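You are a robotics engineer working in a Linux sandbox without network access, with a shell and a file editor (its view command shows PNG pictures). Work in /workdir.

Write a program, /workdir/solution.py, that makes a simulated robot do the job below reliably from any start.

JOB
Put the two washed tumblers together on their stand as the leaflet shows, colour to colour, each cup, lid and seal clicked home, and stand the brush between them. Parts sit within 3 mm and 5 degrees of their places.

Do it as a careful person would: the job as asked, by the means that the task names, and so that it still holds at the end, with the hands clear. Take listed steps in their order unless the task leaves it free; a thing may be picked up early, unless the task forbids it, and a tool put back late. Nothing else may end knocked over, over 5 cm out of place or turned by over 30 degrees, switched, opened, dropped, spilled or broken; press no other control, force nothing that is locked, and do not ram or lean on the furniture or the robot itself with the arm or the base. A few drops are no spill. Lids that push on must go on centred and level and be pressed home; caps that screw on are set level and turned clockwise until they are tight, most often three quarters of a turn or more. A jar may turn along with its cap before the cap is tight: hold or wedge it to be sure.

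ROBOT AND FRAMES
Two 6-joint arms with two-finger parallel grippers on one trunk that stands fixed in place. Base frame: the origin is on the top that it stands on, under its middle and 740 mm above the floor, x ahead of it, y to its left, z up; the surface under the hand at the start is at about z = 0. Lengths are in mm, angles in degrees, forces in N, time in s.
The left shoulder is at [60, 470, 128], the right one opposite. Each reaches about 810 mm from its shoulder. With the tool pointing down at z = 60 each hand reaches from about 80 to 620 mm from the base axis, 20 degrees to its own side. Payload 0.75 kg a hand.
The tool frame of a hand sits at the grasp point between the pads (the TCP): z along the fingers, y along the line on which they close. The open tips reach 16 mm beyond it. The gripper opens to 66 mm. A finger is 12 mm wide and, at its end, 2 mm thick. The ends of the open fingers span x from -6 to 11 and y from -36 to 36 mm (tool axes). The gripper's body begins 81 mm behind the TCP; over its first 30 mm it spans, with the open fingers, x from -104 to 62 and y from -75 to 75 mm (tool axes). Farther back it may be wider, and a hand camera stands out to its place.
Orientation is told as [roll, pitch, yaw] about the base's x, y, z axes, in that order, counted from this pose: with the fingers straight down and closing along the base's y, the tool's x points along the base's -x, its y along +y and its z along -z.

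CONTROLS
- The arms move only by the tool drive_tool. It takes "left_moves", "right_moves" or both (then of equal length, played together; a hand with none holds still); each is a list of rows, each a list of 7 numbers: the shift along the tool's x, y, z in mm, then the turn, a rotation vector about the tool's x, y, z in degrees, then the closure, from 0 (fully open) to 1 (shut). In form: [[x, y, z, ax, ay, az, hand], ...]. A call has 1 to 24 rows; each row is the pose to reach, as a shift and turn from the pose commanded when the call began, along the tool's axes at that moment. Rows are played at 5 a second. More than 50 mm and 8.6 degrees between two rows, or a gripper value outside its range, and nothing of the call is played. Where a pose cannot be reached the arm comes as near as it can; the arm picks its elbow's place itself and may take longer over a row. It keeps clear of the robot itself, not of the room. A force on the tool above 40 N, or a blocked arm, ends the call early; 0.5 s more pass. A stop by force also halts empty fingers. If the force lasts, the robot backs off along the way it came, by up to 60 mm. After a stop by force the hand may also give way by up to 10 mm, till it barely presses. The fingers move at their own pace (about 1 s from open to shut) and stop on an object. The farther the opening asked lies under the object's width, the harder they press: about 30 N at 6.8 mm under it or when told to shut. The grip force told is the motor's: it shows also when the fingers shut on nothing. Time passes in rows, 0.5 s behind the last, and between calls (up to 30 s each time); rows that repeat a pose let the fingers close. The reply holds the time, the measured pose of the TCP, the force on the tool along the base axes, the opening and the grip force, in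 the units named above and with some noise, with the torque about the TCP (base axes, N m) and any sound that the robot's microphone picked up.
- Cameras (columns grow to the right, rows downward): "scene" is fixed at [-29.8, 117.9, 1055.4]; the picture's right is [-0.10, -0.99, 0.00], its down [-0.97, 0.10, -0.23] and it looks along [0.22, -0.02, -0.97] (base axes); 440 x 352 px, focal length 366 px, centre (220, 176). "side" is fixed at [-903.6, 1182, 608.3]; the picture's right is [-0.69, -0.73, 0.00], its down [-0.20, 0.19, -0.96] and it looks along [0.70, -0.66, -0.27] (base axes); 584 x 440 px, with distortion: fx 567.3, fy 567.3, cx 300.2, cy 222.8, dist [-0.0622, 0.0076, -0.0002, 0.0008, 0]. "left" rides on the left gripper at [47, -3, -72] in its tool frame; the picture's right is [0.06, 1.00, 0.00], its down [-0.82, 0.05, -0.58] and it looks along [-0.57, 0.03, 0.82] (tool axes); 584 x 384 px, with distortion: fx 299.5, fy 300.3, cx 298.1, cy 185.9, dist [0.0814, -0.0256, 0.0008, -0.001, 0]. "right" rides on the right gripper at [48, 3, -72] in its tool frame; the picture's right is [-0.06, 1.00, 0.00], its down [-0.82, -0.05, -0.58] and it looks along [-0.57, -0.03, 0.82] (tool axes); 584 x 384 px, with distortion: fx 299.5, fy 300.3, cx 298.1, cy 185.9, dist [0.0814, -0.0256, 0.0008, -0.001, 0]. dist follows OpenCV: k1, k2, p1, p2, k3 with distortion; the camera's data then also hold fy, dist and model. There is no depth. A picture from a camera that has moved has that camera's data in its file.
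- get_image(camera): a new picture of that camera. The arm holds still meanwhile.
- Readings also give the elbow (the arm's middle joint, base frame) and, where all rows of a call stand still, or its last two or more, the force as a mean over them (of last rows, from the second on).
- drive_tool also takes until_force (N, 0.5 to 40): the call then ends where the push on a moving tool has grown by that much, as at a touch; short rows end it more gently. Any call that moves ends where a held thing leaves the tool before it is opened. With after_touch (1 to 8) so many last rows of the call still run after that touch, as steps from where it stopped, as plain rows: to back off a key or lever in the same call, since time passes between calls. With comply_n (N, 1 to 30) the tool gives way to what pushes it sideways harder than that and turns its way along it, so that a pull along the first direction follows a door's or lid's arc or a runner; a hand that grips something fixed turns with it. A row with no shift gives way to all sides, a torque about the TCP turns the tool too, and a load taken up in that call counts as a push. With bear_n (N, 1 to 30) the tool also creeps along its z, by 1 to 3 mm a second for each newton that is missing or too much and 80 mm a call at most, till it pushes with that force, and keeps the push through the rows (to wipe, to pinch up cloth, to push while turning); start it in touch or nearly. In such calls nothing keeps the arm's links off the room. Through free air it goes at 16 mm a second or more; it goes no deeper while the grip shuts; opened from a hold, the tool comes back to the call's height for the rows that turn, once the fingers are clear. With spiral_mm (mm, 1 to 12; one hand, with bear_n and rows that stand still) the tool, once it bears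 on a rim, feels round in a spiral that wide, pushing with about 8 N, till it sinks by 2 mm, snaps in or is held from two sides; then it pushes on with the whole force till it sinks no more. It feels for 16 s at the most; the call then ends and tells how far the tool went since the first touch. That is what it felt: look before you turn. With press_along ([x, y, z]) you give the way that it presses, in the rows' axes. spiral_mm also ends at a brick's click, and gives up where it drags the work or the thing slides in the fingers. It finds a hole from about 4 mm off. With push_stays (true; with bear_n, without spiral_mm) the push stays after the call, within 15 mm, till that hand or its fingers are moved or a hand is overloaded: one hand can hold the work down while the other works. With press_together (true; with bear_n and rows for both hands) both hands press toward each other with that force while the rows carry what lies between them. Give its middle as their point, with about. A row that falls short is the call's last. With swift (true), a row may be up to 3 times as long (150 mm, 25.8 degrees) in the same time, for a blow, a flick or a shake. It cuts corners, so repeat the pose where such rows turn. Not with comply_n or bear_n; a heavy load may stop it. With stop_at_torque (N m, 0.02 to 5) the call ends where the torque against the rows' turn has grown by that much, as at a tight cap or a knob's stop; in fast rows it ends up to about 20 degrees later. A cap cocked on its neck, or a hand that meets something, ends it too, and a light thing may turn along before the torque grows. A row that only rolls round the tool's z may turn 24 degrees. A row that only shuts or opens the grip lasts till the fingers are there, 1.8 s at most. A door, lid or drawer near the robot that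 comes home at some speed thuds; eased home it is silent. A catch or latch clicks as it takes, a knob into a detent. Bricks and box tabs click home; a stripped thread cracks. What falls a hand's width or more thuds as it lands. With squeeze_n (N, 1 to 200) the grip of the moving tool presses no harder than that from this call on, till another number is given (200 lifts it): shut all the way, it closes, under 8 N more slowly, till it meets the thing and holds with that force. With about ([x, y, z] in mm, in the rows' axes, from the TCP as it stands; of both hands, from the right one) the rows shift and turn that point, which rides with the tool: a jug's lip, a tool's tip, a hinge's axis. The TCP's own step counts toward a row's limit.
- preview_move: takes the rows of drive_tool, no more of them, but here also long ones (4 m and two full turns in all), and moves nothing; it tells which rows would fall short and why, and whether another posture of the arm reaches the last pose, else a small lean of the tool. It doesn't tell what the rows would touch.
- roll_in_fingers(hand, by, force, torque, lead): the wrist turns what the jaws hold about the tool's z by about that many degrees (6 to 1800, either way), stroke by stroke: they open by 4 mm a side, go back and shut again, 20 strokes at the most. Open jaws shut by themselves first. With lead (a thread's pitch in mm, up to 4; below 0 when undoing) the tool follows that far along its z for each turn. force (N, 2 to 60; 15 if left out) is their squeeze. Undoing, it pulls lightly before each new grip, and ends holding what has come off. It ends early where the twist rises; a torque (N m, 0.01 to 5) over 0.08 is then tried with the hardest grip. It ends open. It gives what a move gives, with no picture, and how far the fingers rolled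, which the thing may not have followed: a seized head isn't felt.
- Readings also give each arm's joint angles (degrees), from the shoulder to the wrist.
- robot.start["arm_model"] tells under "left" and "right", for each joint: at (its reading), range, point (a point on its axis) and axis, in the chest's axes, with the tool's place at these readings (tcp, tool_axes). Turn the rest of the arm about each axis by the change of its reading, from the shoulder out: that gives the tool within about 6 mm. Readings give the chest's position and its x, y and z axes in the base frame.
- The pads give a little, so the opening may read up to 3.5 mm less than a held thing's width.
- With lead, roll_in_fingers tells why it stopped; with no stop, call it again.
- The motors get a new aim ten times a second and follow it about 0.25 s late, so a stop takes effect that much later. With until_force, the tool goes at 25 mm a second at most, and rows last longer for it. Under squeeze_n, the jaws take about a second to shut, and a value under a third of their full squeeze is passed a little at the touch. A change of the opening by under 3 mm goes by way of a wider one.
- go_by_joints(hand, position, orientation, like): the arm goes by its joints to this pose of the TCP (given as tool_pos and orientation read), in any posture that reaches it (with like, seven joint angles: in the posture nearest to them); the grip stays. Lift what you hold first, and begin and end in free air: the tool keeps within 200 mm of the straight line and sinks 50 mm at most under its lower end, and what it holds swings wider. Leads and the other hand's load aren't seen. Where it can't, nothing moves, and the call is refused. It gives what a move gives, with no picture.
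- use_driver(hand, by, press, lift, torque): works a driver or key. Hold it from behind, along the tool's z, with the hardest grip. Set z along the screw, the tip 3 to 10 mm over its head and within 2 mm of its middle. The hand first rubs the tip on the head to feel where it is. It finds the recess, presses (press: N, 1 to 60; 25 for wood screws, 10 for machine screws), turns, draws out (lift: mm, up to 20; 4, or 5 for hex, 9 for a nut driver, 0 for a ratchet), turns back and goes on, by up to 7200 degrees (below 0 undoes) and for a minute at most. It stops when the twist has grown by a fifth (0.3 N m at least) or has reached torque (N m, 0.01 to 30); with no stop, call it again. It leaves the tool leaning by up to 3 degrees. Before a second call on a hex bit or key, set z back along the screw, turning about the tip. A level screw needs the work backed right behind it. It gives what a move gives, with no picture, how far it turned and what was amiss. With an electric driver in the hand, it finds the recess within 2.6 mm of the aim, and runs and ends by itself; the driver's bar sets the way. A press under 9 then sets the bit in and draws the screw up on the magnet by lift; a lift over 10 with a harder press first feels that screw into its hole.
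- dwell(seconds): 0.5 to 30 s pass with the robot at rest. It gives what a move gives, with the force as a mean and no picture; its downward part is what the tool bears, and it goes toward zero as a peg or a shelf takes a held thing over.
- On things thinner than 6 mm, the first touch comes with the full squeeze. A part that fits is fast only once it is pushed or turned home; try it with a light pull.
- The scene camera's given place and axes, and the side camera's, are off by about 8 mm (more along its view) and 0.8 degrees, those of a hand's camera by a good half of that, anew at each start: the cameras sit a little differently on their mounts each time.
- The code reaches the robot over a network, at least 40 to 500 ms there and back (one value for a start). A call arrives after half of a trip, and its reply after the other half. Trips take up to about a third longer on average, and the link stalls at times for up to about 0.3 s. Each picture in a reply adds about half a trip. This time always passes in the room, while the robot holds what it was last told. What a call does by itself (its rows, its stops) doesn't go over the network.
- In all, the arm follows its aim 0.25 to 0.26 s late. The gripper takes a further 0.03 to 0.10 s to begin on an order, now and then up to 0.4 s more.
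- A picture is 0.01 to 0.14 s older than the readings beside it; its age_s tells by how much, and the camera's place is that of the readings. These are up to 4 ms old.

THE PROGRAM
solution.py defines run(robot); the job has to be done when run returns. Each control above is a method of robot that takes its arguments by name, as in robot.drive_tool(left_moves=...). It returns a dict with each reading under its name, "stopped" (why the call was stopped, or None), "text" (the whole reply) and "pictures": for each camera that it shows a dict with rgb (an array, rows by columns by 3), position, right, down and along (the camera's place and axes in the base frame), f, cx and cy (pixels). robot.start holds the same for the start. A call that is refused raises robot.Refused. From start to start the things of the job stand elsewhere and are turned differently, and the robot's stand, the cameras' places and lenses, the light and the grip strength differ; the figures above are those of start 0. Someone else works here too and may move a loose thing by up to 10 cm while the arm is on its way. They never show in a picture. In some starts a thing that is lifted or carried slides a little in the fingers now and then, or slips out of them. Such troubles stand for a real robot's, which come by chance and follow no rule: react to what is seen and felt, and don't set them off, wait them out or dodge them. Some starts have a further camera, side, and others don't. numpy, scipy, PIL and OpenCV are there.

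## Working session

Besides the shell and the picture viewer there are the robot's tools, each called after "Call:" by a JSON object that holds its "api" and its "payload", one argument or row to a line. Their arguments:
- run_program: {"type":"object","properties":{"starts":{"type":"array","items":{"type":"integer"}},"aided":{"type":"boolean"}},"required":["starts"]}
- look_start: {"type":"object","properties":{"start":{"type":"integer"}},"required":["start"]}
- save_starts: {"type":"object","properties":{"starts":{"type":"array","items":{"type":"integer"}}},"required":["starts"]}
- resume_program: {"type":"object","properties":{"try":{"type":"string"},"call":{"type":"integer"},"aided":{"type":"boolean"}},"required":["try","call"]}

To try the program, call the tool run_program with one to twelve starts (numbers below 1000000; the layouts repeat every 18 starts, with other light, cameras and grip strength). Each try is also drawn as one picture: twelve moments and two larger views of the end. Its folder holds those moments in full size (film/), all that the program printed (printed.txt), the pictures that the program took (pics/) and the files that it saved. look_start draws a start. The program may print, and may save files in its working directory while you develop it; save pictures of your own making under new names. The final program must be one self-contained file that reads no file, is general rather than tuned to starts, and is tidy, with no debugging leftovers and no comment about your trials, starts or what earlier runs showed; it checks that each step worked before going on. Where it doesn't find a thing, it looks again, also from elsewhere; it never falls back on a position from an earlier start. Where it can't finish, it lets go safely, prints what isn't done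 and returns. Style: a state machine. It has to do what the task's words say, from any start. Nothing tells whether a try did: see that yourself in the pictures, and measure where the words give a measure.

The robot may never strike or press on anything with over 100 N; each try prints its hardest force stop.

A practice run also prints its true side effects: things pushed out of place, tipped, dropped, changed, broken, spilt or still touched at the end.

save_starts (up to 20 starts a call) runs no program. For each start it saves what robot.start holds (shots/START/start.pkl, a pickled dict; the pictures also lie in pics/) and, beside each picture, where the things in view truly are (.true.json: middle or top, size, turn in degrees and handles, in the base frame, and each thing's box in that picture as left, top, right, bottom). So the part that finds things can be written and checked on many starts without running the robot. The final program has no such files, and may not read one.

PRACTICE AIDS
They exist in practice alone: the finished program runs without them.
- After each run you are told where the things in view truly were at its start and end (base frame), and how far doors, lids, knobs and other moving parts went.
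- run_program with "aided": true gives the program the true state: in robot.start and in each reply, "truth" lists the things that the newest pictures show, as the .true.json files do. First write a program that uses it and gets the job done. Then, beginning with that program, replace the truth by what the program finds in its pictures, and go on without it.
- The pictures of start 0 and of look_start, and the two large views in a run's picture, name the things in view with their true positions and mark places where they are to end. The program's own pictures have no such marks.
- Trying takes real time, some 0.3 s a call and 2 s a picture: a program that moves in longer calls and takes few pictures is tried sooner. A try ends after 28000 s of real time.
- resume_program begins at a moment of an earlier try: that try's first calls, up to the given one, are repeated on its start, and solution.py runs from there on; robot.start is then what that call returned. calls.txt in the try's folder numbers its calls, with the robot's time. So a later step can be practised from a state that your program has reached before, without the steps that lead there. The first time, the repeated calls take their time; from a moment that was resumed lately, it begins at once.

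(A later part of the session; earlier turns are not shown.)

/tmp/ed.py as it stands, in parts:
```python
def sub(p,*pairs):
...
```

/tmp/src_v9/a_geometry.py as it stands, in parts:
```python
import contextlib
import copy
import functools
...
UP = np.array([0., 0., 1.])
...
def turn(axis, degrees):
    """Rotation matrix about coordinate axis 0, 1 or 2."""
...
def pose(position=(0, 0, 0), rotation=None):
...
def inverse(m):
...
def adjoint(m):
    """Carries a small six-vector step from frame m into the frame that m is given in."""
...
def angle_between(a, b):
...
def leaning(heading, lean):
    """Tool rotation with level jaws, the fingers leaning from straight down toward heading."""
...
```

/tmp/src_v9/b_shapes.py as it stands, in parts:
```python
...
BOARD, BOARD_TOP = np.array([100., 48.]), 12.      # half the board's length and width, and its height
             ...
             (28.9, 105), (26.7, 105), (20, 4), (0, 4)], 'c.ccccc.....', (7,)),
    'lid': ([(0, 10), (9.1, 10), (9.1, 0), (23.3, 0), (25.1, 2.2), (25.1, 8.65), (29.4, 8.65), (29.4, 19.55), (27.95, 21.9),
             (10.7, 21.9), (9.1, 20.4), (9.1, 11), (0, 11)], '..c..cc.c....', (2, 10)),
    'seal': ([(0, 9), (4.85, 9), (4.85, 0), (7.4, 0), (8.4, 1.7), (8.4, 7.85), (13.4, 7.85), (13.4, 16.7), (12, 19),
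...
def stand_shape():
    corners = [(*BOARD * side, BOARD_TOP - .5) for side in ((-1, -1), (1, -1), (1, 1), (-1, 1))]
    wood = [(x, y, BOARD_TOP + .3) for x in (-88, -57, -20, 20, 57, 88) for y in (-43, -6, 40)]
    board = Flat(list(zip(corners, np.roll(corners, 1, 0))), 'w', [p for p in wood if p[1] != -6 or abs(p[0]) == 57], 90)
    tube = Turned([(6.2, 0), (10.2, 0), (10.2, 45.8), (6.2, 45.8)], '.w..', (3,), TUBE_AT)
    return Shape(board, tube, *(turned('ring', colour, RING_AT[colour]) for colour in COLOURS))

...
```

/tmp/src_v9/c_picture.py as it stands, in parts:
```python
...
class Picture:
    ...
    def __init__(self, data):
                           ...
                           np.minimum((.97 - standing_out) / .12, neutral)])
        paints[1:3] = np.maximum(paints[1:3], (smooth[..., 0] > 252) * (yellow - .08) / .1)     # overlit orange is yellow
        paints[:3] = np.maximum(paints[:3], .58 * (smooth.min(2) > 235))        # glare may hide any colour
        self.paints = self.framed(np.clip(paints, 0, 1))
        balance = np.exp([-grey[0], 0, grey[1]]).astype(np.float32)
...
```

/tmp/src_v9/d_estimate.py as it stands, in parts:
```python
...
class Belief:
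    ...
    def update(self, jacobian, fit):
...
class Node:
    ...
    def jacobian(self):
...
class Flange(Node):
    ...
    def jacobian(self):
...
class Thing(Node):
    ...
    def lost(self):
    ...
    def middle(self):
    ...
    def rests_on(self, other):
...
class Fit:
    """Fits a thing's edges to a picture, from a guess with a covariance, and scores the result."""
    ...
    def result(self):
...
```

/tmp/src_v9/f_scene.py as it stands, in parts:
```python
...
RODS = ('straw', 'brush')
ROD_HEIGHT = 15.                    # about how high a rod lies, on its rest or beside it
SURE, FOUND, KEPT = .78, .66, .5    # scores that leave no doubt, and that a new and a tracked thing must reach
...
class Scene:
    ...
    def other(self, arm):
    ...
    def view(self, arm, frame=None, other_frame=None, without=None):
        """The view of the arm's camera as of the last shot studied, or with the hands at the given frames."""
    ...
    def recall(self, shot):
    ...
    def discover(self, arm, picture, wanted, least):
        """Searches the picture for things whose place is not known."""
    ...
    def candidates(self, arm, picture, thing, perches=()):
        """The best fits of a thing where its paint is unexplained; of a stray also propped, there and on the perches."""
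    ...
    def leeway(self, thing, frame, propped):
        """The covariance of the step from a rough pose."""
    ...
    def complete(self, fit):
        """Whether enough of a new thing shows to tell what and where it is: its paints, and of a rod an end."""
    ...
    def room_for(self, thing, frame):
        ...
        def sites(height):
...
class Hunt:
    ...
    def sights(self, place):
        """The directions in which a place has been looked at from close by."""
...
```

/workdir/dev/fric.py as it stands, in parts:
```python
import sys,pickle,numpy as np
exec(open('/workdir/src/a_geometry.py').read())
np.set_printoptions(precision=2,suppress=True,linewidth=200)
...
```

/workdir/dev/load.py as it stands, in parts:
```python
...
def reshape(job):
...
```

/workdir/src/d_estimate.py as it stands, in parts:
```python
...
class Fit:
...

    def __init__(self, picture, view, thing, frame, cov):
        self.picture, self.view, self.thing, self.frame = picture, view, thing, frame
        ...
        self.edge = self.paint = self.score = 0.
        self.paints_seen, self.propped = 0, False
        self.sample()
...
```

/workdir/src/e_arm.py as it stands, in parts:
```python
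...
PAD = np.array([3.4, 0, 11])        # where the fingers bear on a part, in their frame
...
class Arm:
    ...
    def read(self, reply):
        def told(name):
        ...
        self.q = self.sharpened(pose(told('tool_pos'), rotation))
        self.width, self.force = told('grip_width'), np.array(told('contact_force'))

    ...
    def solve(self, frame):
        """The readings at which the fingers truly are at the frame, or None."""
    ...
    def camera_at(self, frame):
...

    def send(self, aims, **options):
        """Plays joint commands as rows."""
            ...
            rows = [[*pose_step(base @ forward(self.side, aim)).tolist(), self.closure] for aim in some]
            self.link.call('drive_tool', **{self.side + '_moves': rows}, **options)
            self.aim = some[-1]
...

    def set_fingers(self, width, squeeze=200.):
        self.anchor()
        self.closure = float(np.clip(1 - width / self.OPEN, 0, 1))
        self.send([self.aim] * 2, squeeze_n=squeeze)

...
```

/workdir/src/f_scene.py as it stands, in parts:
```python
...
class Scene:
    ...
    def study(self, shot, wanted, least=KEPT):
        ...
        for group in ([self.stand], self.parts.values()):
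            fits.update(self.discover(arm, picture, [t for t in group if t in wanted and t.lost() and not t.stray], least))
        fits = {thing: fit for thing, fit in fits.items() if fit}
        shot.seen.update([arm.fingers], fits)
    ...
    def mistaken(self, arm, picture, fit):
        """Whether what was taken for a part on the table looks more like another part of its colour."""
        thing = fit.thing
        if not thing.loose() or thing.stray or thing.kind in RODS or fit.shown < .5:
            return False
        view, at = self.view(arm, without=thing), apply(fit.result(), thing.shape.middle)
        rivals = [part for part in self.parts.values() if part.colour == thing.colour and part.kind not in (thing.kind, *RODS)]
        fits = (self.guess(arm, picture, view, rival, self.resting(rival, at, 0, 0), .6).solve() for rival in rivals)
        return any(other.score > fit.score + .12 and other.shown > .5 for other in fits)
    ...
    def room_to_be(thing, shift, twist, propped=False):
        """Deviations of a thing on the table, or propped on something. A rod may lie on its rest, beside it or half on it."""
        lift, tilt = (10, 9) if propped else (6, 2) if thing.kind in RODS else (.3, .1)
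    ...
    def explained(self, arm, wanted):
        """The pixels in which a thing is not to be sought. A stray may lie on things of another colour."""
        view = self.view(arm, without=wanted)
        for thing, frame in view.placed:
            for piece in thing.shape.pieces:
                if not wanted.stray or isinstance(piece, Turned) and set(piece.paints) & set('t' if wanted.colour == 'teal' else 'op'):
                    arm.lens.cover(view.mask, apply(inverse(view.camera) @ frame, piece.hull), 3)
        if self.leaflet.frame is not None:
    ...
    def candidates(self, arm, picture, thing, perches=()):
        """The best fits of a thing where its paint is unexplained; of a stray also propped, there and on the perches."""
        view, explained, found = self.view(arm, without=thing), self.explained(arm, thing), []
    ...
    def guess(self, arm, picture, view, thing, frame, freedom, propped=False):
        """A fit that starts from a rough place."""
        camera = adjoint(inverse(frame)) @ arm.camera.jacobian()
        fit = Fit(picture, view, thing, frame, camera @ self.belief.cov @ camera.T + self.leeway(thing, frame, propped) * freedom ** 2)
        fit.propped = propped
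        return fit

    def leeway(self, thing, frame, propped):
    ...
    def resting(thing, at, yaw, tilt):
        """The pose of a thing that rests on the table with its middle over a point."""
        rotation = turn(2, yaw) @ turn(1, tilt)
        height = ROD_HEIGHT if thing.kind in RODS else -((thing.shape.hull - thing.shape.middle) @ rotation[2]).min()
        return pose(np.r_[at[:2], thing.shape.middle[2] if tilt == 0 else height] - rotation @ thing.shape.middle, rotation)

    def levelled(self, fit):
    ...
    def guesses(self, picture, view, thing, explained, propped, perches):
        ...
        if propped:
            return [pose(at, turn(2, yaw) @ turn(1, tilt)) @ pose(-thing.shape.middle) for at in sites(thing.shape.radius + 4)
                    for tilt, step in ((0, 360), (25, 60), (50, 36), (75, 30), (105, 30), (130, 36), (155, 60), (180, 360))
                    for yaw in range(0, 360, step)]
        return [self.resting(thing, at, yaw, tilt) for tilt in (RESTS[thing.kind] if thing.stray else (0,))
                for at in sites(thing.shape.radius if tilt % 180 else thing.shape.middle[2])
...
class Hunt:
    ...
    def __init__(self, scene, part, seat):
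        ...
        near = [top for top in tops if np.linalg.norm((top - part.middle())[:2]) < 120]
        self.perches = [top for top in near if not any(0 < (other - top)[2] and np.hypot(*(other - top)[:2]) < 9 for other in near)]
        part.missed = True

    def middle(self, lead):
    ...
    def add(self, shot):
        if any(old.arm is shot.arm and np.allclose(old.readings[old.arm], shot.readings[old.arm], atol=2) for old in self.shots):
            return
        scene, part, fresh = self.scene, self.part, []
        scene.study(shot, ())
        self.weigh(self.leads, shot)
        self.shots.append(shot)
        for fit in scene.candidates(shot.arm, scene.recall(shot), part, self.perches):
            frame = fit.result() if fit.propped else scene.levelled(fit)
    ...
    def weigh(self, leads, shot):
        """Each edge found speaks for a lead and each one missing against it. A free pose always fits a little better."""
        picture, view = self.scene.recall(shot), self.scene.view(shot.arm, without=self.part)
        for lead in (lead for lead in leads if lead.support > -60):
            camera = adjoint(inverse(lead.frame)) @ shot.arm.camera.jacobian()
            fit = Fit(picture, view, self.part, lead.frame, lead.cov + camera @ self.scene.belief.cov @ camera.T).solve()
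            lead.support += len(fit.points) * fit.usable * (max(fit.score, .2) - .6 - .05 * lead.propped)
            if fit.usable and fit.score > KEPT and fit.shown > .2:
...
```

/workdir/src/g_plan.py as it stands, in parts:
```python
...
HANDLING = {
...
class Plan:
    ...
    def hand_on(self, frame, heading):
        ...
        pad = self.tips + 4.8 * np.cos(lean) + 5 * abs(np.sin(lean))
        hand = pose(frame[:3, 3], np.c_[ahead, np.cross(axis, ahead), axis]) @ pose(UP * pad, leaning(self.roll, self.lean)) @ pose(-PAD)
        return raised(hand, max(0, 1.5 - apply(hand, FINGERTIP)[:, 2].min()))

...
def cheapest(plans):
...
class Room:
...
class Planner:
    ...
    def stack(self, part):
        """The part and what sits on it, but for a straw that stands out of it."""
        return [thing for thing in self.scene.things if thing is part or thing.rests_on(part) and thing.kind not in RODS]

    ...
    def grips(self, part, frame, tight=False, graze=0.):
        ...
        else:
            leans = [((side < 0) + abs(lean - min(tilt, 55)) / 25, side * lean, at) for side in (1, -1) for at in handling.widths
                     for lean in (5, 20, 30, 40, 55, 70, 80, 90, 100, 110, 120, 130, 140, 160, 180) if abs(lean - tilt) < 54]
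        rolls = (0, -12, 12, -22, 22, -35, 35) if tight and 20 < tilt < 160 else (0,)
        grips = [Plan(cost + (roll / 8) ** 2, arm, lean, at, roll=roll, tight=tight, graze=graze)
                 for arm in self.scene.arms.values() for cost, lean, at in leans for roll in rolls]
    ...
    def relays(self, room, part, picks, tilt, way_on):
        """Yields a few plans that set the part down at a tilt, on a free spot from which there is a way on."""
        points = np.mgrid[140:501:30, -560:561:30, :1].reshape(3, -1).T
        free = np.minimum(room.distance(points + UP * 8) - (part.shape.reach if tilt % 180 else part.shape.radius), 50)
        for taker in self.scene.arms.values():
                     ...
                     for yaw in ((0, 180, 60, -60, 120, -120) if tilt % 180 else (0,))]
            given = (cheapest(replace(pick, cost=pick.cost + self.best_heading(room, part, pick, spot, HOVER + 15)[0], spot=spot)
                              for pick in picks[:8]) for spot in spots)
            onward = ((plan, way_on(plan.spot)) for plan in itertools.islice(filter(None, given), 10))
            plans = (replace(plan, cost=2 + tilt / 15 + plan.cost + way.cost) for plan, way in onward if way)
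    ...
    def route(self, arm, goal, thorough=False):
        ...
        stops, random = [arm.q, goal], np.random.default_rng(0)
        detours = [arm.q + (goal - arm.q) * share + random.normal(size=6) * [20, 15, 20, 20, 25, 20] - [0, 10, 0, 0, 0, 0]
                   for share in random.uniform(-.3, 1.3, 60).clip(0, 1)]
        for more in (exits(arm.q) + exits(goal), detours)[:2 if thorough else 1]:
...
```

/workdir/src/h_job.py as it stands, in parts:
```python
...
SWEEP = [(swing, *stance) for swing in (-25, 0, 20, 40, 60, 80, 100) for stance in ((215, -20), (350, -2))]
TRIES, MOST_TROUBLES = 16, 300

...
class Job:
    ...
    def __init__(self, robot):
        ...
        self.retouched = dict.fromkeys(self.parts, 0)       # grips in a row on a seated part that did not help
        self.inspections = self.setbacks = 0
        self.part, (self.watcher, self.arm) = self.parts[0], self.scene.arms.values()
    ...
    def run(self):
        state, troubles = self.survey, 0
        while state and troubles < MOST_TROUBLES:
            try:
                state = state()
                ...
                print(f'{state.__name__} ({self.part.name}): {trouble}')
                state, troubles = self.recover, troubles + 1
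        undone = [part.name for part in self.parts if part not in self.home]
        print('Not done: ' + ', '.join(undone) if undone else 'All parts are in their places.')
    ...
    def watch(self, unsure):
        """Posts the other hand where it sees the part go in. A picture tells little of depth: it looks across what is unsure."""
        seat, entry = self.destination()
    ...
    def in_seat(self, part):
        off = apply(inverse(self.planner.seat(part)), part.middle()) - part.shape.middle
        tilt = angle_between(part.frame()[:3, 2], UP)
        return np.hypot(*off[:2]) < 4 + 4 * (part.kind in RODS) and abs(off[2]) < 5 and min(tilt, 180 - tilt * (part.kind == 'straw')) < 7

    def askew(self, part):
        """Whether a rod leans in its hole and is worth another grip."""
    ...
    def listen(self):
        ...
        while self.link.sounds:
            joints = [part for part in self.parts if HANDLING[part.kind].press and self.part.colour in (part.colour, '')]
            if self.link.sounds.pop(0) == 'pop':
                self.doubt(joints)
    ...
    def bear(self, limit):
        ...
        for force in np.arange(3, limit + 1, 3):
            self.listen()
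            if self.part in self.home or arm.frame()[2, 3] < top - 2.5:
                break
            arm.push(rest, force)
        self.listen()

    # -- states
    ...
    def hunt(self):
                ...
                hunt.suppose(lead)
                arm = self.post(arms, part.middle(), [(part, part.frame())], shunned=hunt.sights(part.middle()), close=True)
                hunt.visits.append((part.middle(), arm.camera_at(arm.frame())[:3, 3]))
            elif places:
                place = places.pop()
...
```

```bash
cd /workdir && grep -n "set_fingers(" src/*.py | grep -c "," ; cat > /tmp/e.py <<'EOF'
exec(open('/workdir/dev/ed.py').read())
sub('src/a_geometry.py',("import contextlib\n",'''"""Puts two tumblers together on their stand, colour to colour, and stands the brush between them.

The hands' cameras find the things by fitting their outlines, and one Kalman filter follows the things and the
errors of the soft arms. The class Job is the state machine. For each part, in the leaflet's order, it goes through
    choose, prepare, approach, grasp, lift, carry, aim, insert, release, check
with the other hand watching. A part that is gone leads to search or hunt, one that has not clicked to tighten,
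a leaning rod to straighten, and any trouble to recover. Lengths are in mm, angles in degrees, forces in N.
"""
import contextlib
'''))
sub('src/b_shapes.py',
("""    'lid': ([(0, 10), (9.1, 10), (9.1, 0), (23.3, 0), (25.1, 2.2), (25.1, 8.65), (29.4, 8.65), (29.4, 19.55), (27.95, 21.9),
             (10.7, 21.9),""","""    'lid': ([(0, 10), (9.1, 10), (9.1, 0), (23.3, 0), (25.1, 2.2), (25.1, 8.65), (29.4, 8.65), (29.4, 19.55),
             (27.95, 21.9), (10.7, 21.9),"""),
("""    wood = [(x, y, BOARD_TOP + .3) for x in (-88, -57, -20, 20, 57, 88) for y in (-43, -6, 40)]
""","""    wood = [(x, y, BOARD_TOP + .3) for x in (-88, -57, -20, 20, 57, 88) for y in (-43, -6, 40)
            if y != -6 or abs(x) == 57]
"""),("'w', [p for p in wood if p[1] != -6 or abs(p[0]) == 57], 90)","'w', wood, 90)"))
sub('src/c_picture.py',
("""        paints[1:3] = np.maximum(paints[1:3], (smooth[..., 0] > 252) * (yellow - .08) / .1)     # overlit orange is yellow
        paints[:3] = np.maximum(paints[:3], .58 * (smooth.min(2) > 235))        # glare may hide any colour
""","""        # overlit orange looks yellow, and glare may hide any colour
        paints[1:3] = np.maximum(paints[1:3], (smooth[..., 0] > 252) * (yellow - .08) / .1)
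        paints[:3] = np.maximum(paints[:3], .58 * (smooth.min(2) > 235))
"""))
sub('src/e_arm.py',
("        self.width, self.force = told('grip_width'), np.array(told('contact_force'))","        self.width = told('grip_width')"),
("def set_fingers(self, width, squeeze=200.):","def set_fingers(self, width):"),
("self.send([self.aim] * 2, squeeze_n=squeeze)","self.send([self.aim] * 2)"),
("def send(self, aims, **options):","def send(self, aims):"),("rows}, **options)","rows})"))
sub('src/f_scene.py',
("""            fits.update(self.discover(arm, picture, [t for t in group if t in wanted and t.lost() and not t.stray], least))
""","""            sought = [thing for thing in group if thing in wanted and thing.lost() and not thing.stray]
            fits.update(self.discover(arm, picture, sought, least))
"""),
("""        rivals = [part for part in self.parts.values() if part.colour == thing.colour and part.kind not in (thing.kind, *RODS)]
""","""        rivals = [self.parts[kind, thing.colour] for kind in ('boot', 'cup', 'lid', 'seal') if kind != thing.kind]
"""),
("Deviations of a thing on the table, or propped on something. A rod may lie on its rest, beside it or half on it.","Deviations of a thing on the table, or propped on something. A rod may lie on its rest or beside it."),
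("""            thing = fit.thing
            if thing not in found and fit.score > max(least, FOUND) and self.complete(fit) and self.room_for(thing, fit.result()):
""","""            thing, good = fit.thing, fit.score > max(least, FOUND)
            if good and thing not in found and self.complete(fit) and self.room_for(thing, fit.result()):
"""),
("""        view = self.view(arm, without=wanted)
        for thing, frame in view.placed:
            for piece in thing.shape.pieces:
                if not wanted.stray or isinstance(piece, Turned) and set(piece.paints) & set('t' if wanted.colour == 'teal' else 'op'):
""","""        view, alike = self.view(arm, without=wanted), set('t' if wanted.colour == 'teal' else 'op')
        for thing, frame in view.placed:
            for piece in thing.shape.pieces:
                if not wanted.stray or isinstance(piece, Turned) and set(piece.paints) & alike:
"""),
("The best fits of a thing where its paint is unexplained; of a stray also propped, there and on the perches.","The best fits of a thing where its paint is unexplained; of a stray also propped, and on the perches."),
("""        camera = adjoint(inverse(frame)) @ arm.camera.jacobian()
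        fit = Fit(picture, view, thing, frame, camera @ self.belief.cov @ camera.T + self.leeway(thing, frame, propped) * freedom ** 2)
        fit.propped = propped
        return fit
""","""        cov = self.camera_doubt(arm, frame) + self.leeway(thing, frame, propped) * freedom ** 2
        return Fit(picture, view, thing, frame, cov, propped)

    def camera_doubt(self, arm, frame):
        \"\"\"The covariance of the step that the camera's errors seem to give a thing with this pose.\"\"\"
        camera = adjoint(inverse(frame)) @ arm.camera.jacobian()
        return camera @ self.belief.cov @ camera.T
"""),
("""            camera = adjoint(inverse(lead.frame)) @ shot.arm.camera.jacobian()
            fit = Fit(picture, view, self.part, lead.frame, lead.cov + camera @ self.scene.belief.cov @ camera.T).solve()
""","""            cov = lead.cov + self.scene.camera_doubt(shot.arm, lead.frame)
            fit = Fit(picture, view, self.part, lead.frame, cov).solve()
"""),
("""        rotation = turn(2, yaw) @ turn(1, tilt)
        height = ROD_HEIGHT if thing.kind in RODS else -((thing.shape.hull - thing.shape.middle) @ rotation[2]).min()
        return pose(np.r_[at[:2], thing.shape.middle[2] if tilt == 0 else height] - rotation @ thing.shape.middle, rotation)
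""","""        rotation, middle = turn(2, yaw) @ turn(1, tilt), thing.shape.middle
        height = ROD_HEIGHT if thing.kind in RODS else -((thing.shape.hull - middle) @ rotation[2]).min()
        return pose(np.r_[at[:2], middle[2] if tilt == 0 else height] - rotation @ middle, rotation)
"""),
("""            return [pose(at, turn(2, yaw) @ turn(1, tilt)) @ pose(-thing.shape.middle) for at in sites(thing.shape.radius + 4)
                    for tilt, step in ((0, 360), (25, 60), (50, 36), (75, 30), (105, 30), (130, 36), (155, 60), (180, 360))
                    for yaw in range(0, 360, step)]
""","""            tilts = (0, 360), (25, 60), (50, 36), (75, 30), (105, 30), (130, 36), (155, 60), (180, 360)
            return [pose(at, turn(2, yaw) @ turn(1, tilt)) @ pose(-thing.shape.middle)
                    for at in sites(thing.shape.radius + 4) for tilt, step in tilts for yaw in range(0, 360, step)]
"""),
("""        self.perches = [top for top in near if not any(0 < (other - top)[2] and np.hypot(*(other - top)[:2]) < 9 for other in near)]
""","""        self.perches = [top for top in near
                        if not any(other[2] > top[2] and np.hypot(*(other - top)[:2]) < 9 for other in near)]
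"""),
("""        if any(old.arm is shot.arm and np.allclose(old.readings[old.arm], shot.readings[old.arm], atol=2) for old in self.shots):
            return
        scene, part, fresh = self.scene, self.part, []
""","""        scene, part, arm, fresh = self.scene, self.part, shot.arm, []
        if any(old.arm is arm and np.allclose(old.readings[arm], shot.readings[arm], atol=2) for old in self.shots):
            return
"""),("scene.candidates(shot.arm, scene.recall(shot)","scene.candidates(arm, scene.recall(shot)"),
("Each edge found speaks for a lead and each one missing against it. A free pose always fits a little better.","Each edge found speaks for a lead, each one missing against it. A propped pose fits more easily."))
sub('src/d_estimate.py',("def __init__(self, picture, view, thing, frame, cov):","def __init__(self, picture, view, thing, frame, cov, propped=False):"),("self.paints_seen, self.propped = 0, False","self.paints_seen, self.propped = 0, propped"))
sub('src/g_plan.py',
("""        hand = pose(frame[:3, 3], np.c_[ahead, np.cross(axis, ahead), axis]) @ pose(UP * pad, leaning(self.roll, self.lean)) @ pose(-PAD)
""","""        facing = pose(frame[:3, 3], np.c_[ahead, np.cross(axis, ahead), axis])
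        hand = facing @ pose(UP * pad, leaning(self.roll, self.lean)) @ pose(-PAD)
"""),
("        return [thing for thing in self.scene.things if thing is part or thing.rests_on(part) and thing.kind not in RODS]",
 "        return [part] + [thing for thing in self.scene.things if thing.rests_on(part) and thing.kind not in RODS]"),
("""            leans = [((side < 0) + abs(lean - min(tilt, 55)) / 25, side * lean, at) for side in (1, -1) for at in handling.widths
                     for lean in (5, 20, 30, 40, 55, 70, 80, 90, 100, 110, 120, 130, 140, 160, 180) if abs(lean - tilt) < 54]
""","""            leans = [((side < 0) + abs(lean - min(tilt, 55)) / 25, side * lean, at)
                     for side in (1, -1) for at in handling.widths
                     for lean in (5, 20, 30, 40, 55, *range(70, 141, 10), 160, 180) if abs(lean - tilt) < 54]
"""),
("""            given = (cheapest(replace(pick, cost=pick.cost + self.best_heading(room, part, pick, spot, HOVER + 15)[0], spot=spot)
                              for pick in picks[:8]) for spot in spots)
""","""            given = (cheapest(ending_at(spot, pick) for pick in picks[:8]) for spot in spots)
"""),
("""        points = np.mgrid[140:501:30, -560:561:30, :1].reshape(3, -1).T
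""","""        def ending_at(spot, pick):
            return replace(pick, cost=pick.cost + self.best_heading(room, part, pick, spot, HOVER + 15)[0], spot=spot)

        points = np.mgrid[140:501:30, -560:561:30, :1].reshape(3, -1).T
"""),
("""        detours = [arm.q + (goal - arm.q) * share + random.normal(size=6) * [20, 15, 20, 20, 25, 20] - [0, 10, 0, 0, 0, 0]
""","""        detours = [arm.q + (goal - arm.q) * share + random.normal([0, -10, 0, 0, 0, 0], [20, 15, 20, 20, 25, 20])
"""))
sub('src/h_job.py',
("Posts the other hand where it sees the part go in. A picture tells little of depth: it looks across what is unsure.","Posts the other hand where it sees the part go in, looking across the direction that is unsure."),
("""        tilt = angle_between(part.frame()[:3, 2], UP)
        return np.hypot(*off[:2]) < 4 + 4 * (part.kind in RODS) and abs(off[2]) < 5 and min(tilt, 180 - tilt * (part.kind == 'straw')) < 7
""","""        tilt = angle_between(part.frame()[:3, 2], UP)
        upright = tilt < 7 or part.kind == 'straw' and tilt > 173
        return upright and np.hypot(*off[:2]) < (8 if part.kind in RODS else 4) and abs(off[2]) < 5
"""),
("""            joints = [part for part in self.parts if HANDLING[part.kind].press and self.part.colour in (part.colour, '')]
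""","""            joints = [p for p in self.parts if HANDLING[p.kind].press and self.part.colour in (p.colour, '')]
"""),
("""                arm = self.post(arms, part.middle(), [(part, part.frame())], shunned=hunt.sights(part.middle()), close=True)
                hunt.visits.append((part.middle(), arm.camera_at(arm.frame())[:3, 3]))
""","""                place = part.middle()
                arm = self.post(arms, place, [(part, part.frame())], shunned=hunt.sights(place), close=True)
                hunt.visits.append((place, arm.camera_at(arm.frame())[:3, 3]))
"""),
("""        state, troubles = self.survey, 0
        while state and troubles < MOST_TROUBLES:
""","""        state = self.survey
        while state and self.troubles < 2 * MOST_TROUBLES:
"""),
("                state, troubles = self.recover, troubles + 1\n","                self.troubles += 1\n                state = self.recover\n"),
("self.inspections = self.setbacks = 0","self.inspections = self.setbacks = self.troubles = 0"),
("TRIES, MOST_TROUBLES = 16, 300","TRIES, MOST_TROUBLES = 16, 150"),
("""        self.listen()
        for part in self.parts:
            support = self.planner.support(part)
""","""        self.listen()
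        if self.troubles >= MOST_TROUBLES:
            return self.finish
        for part in self.parts:
            support = self.planner.support(part)
"""))
EOF
python3 /tmp/e.py; awk 'length>120 {print FILENAME":"FNR": "$0}' src/*.py; grep -n "send(" src/*.py
```

```text
1
src/e_arm.py:99:    def send(self, aims):
src/e_arm.py:146:        self.send(rows)
src/e_arm.py:200:        self.send([rest - self.GIVE * np.degrees(force * lever) / 1000])
src/e_arm.py:205:        self.send(self.rows_along([self.aim, self.q - self.lag(self.q).mean(0)], 25., 25.))
src/e_arm.py:210:        self.send([self.aim] * 2)
```

```bash
cd /workdir && cp -r src /tmp/src_v10 && cat dev/build.sh && dev/build.sh dev && wc -l src/*.py solution.py
```

```text
#!/bin/bash
# build.sh [dev [stress]]
cd /workdir; cat src/*.py > solution.py; if [ "$1" = dev ]; then cat dev/instr.py >> solution.py; fi; if [ -n "$2" ]; then cat dev/$2.py >> solution.py; fi; python3 -m py_compile solution.py && wc -l solution.py
2468 solution.py
   145 src/a_geometry.py
   201 src/b_shapes.py
   115 src/c_picture.py
   298 src/d_estimate.py
   214 src/e_arm.py
   460 src/f_scene.py
   370 src/g_plan.py
   543 src/h_job.py
  2468 solution.py
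  4814 total
```

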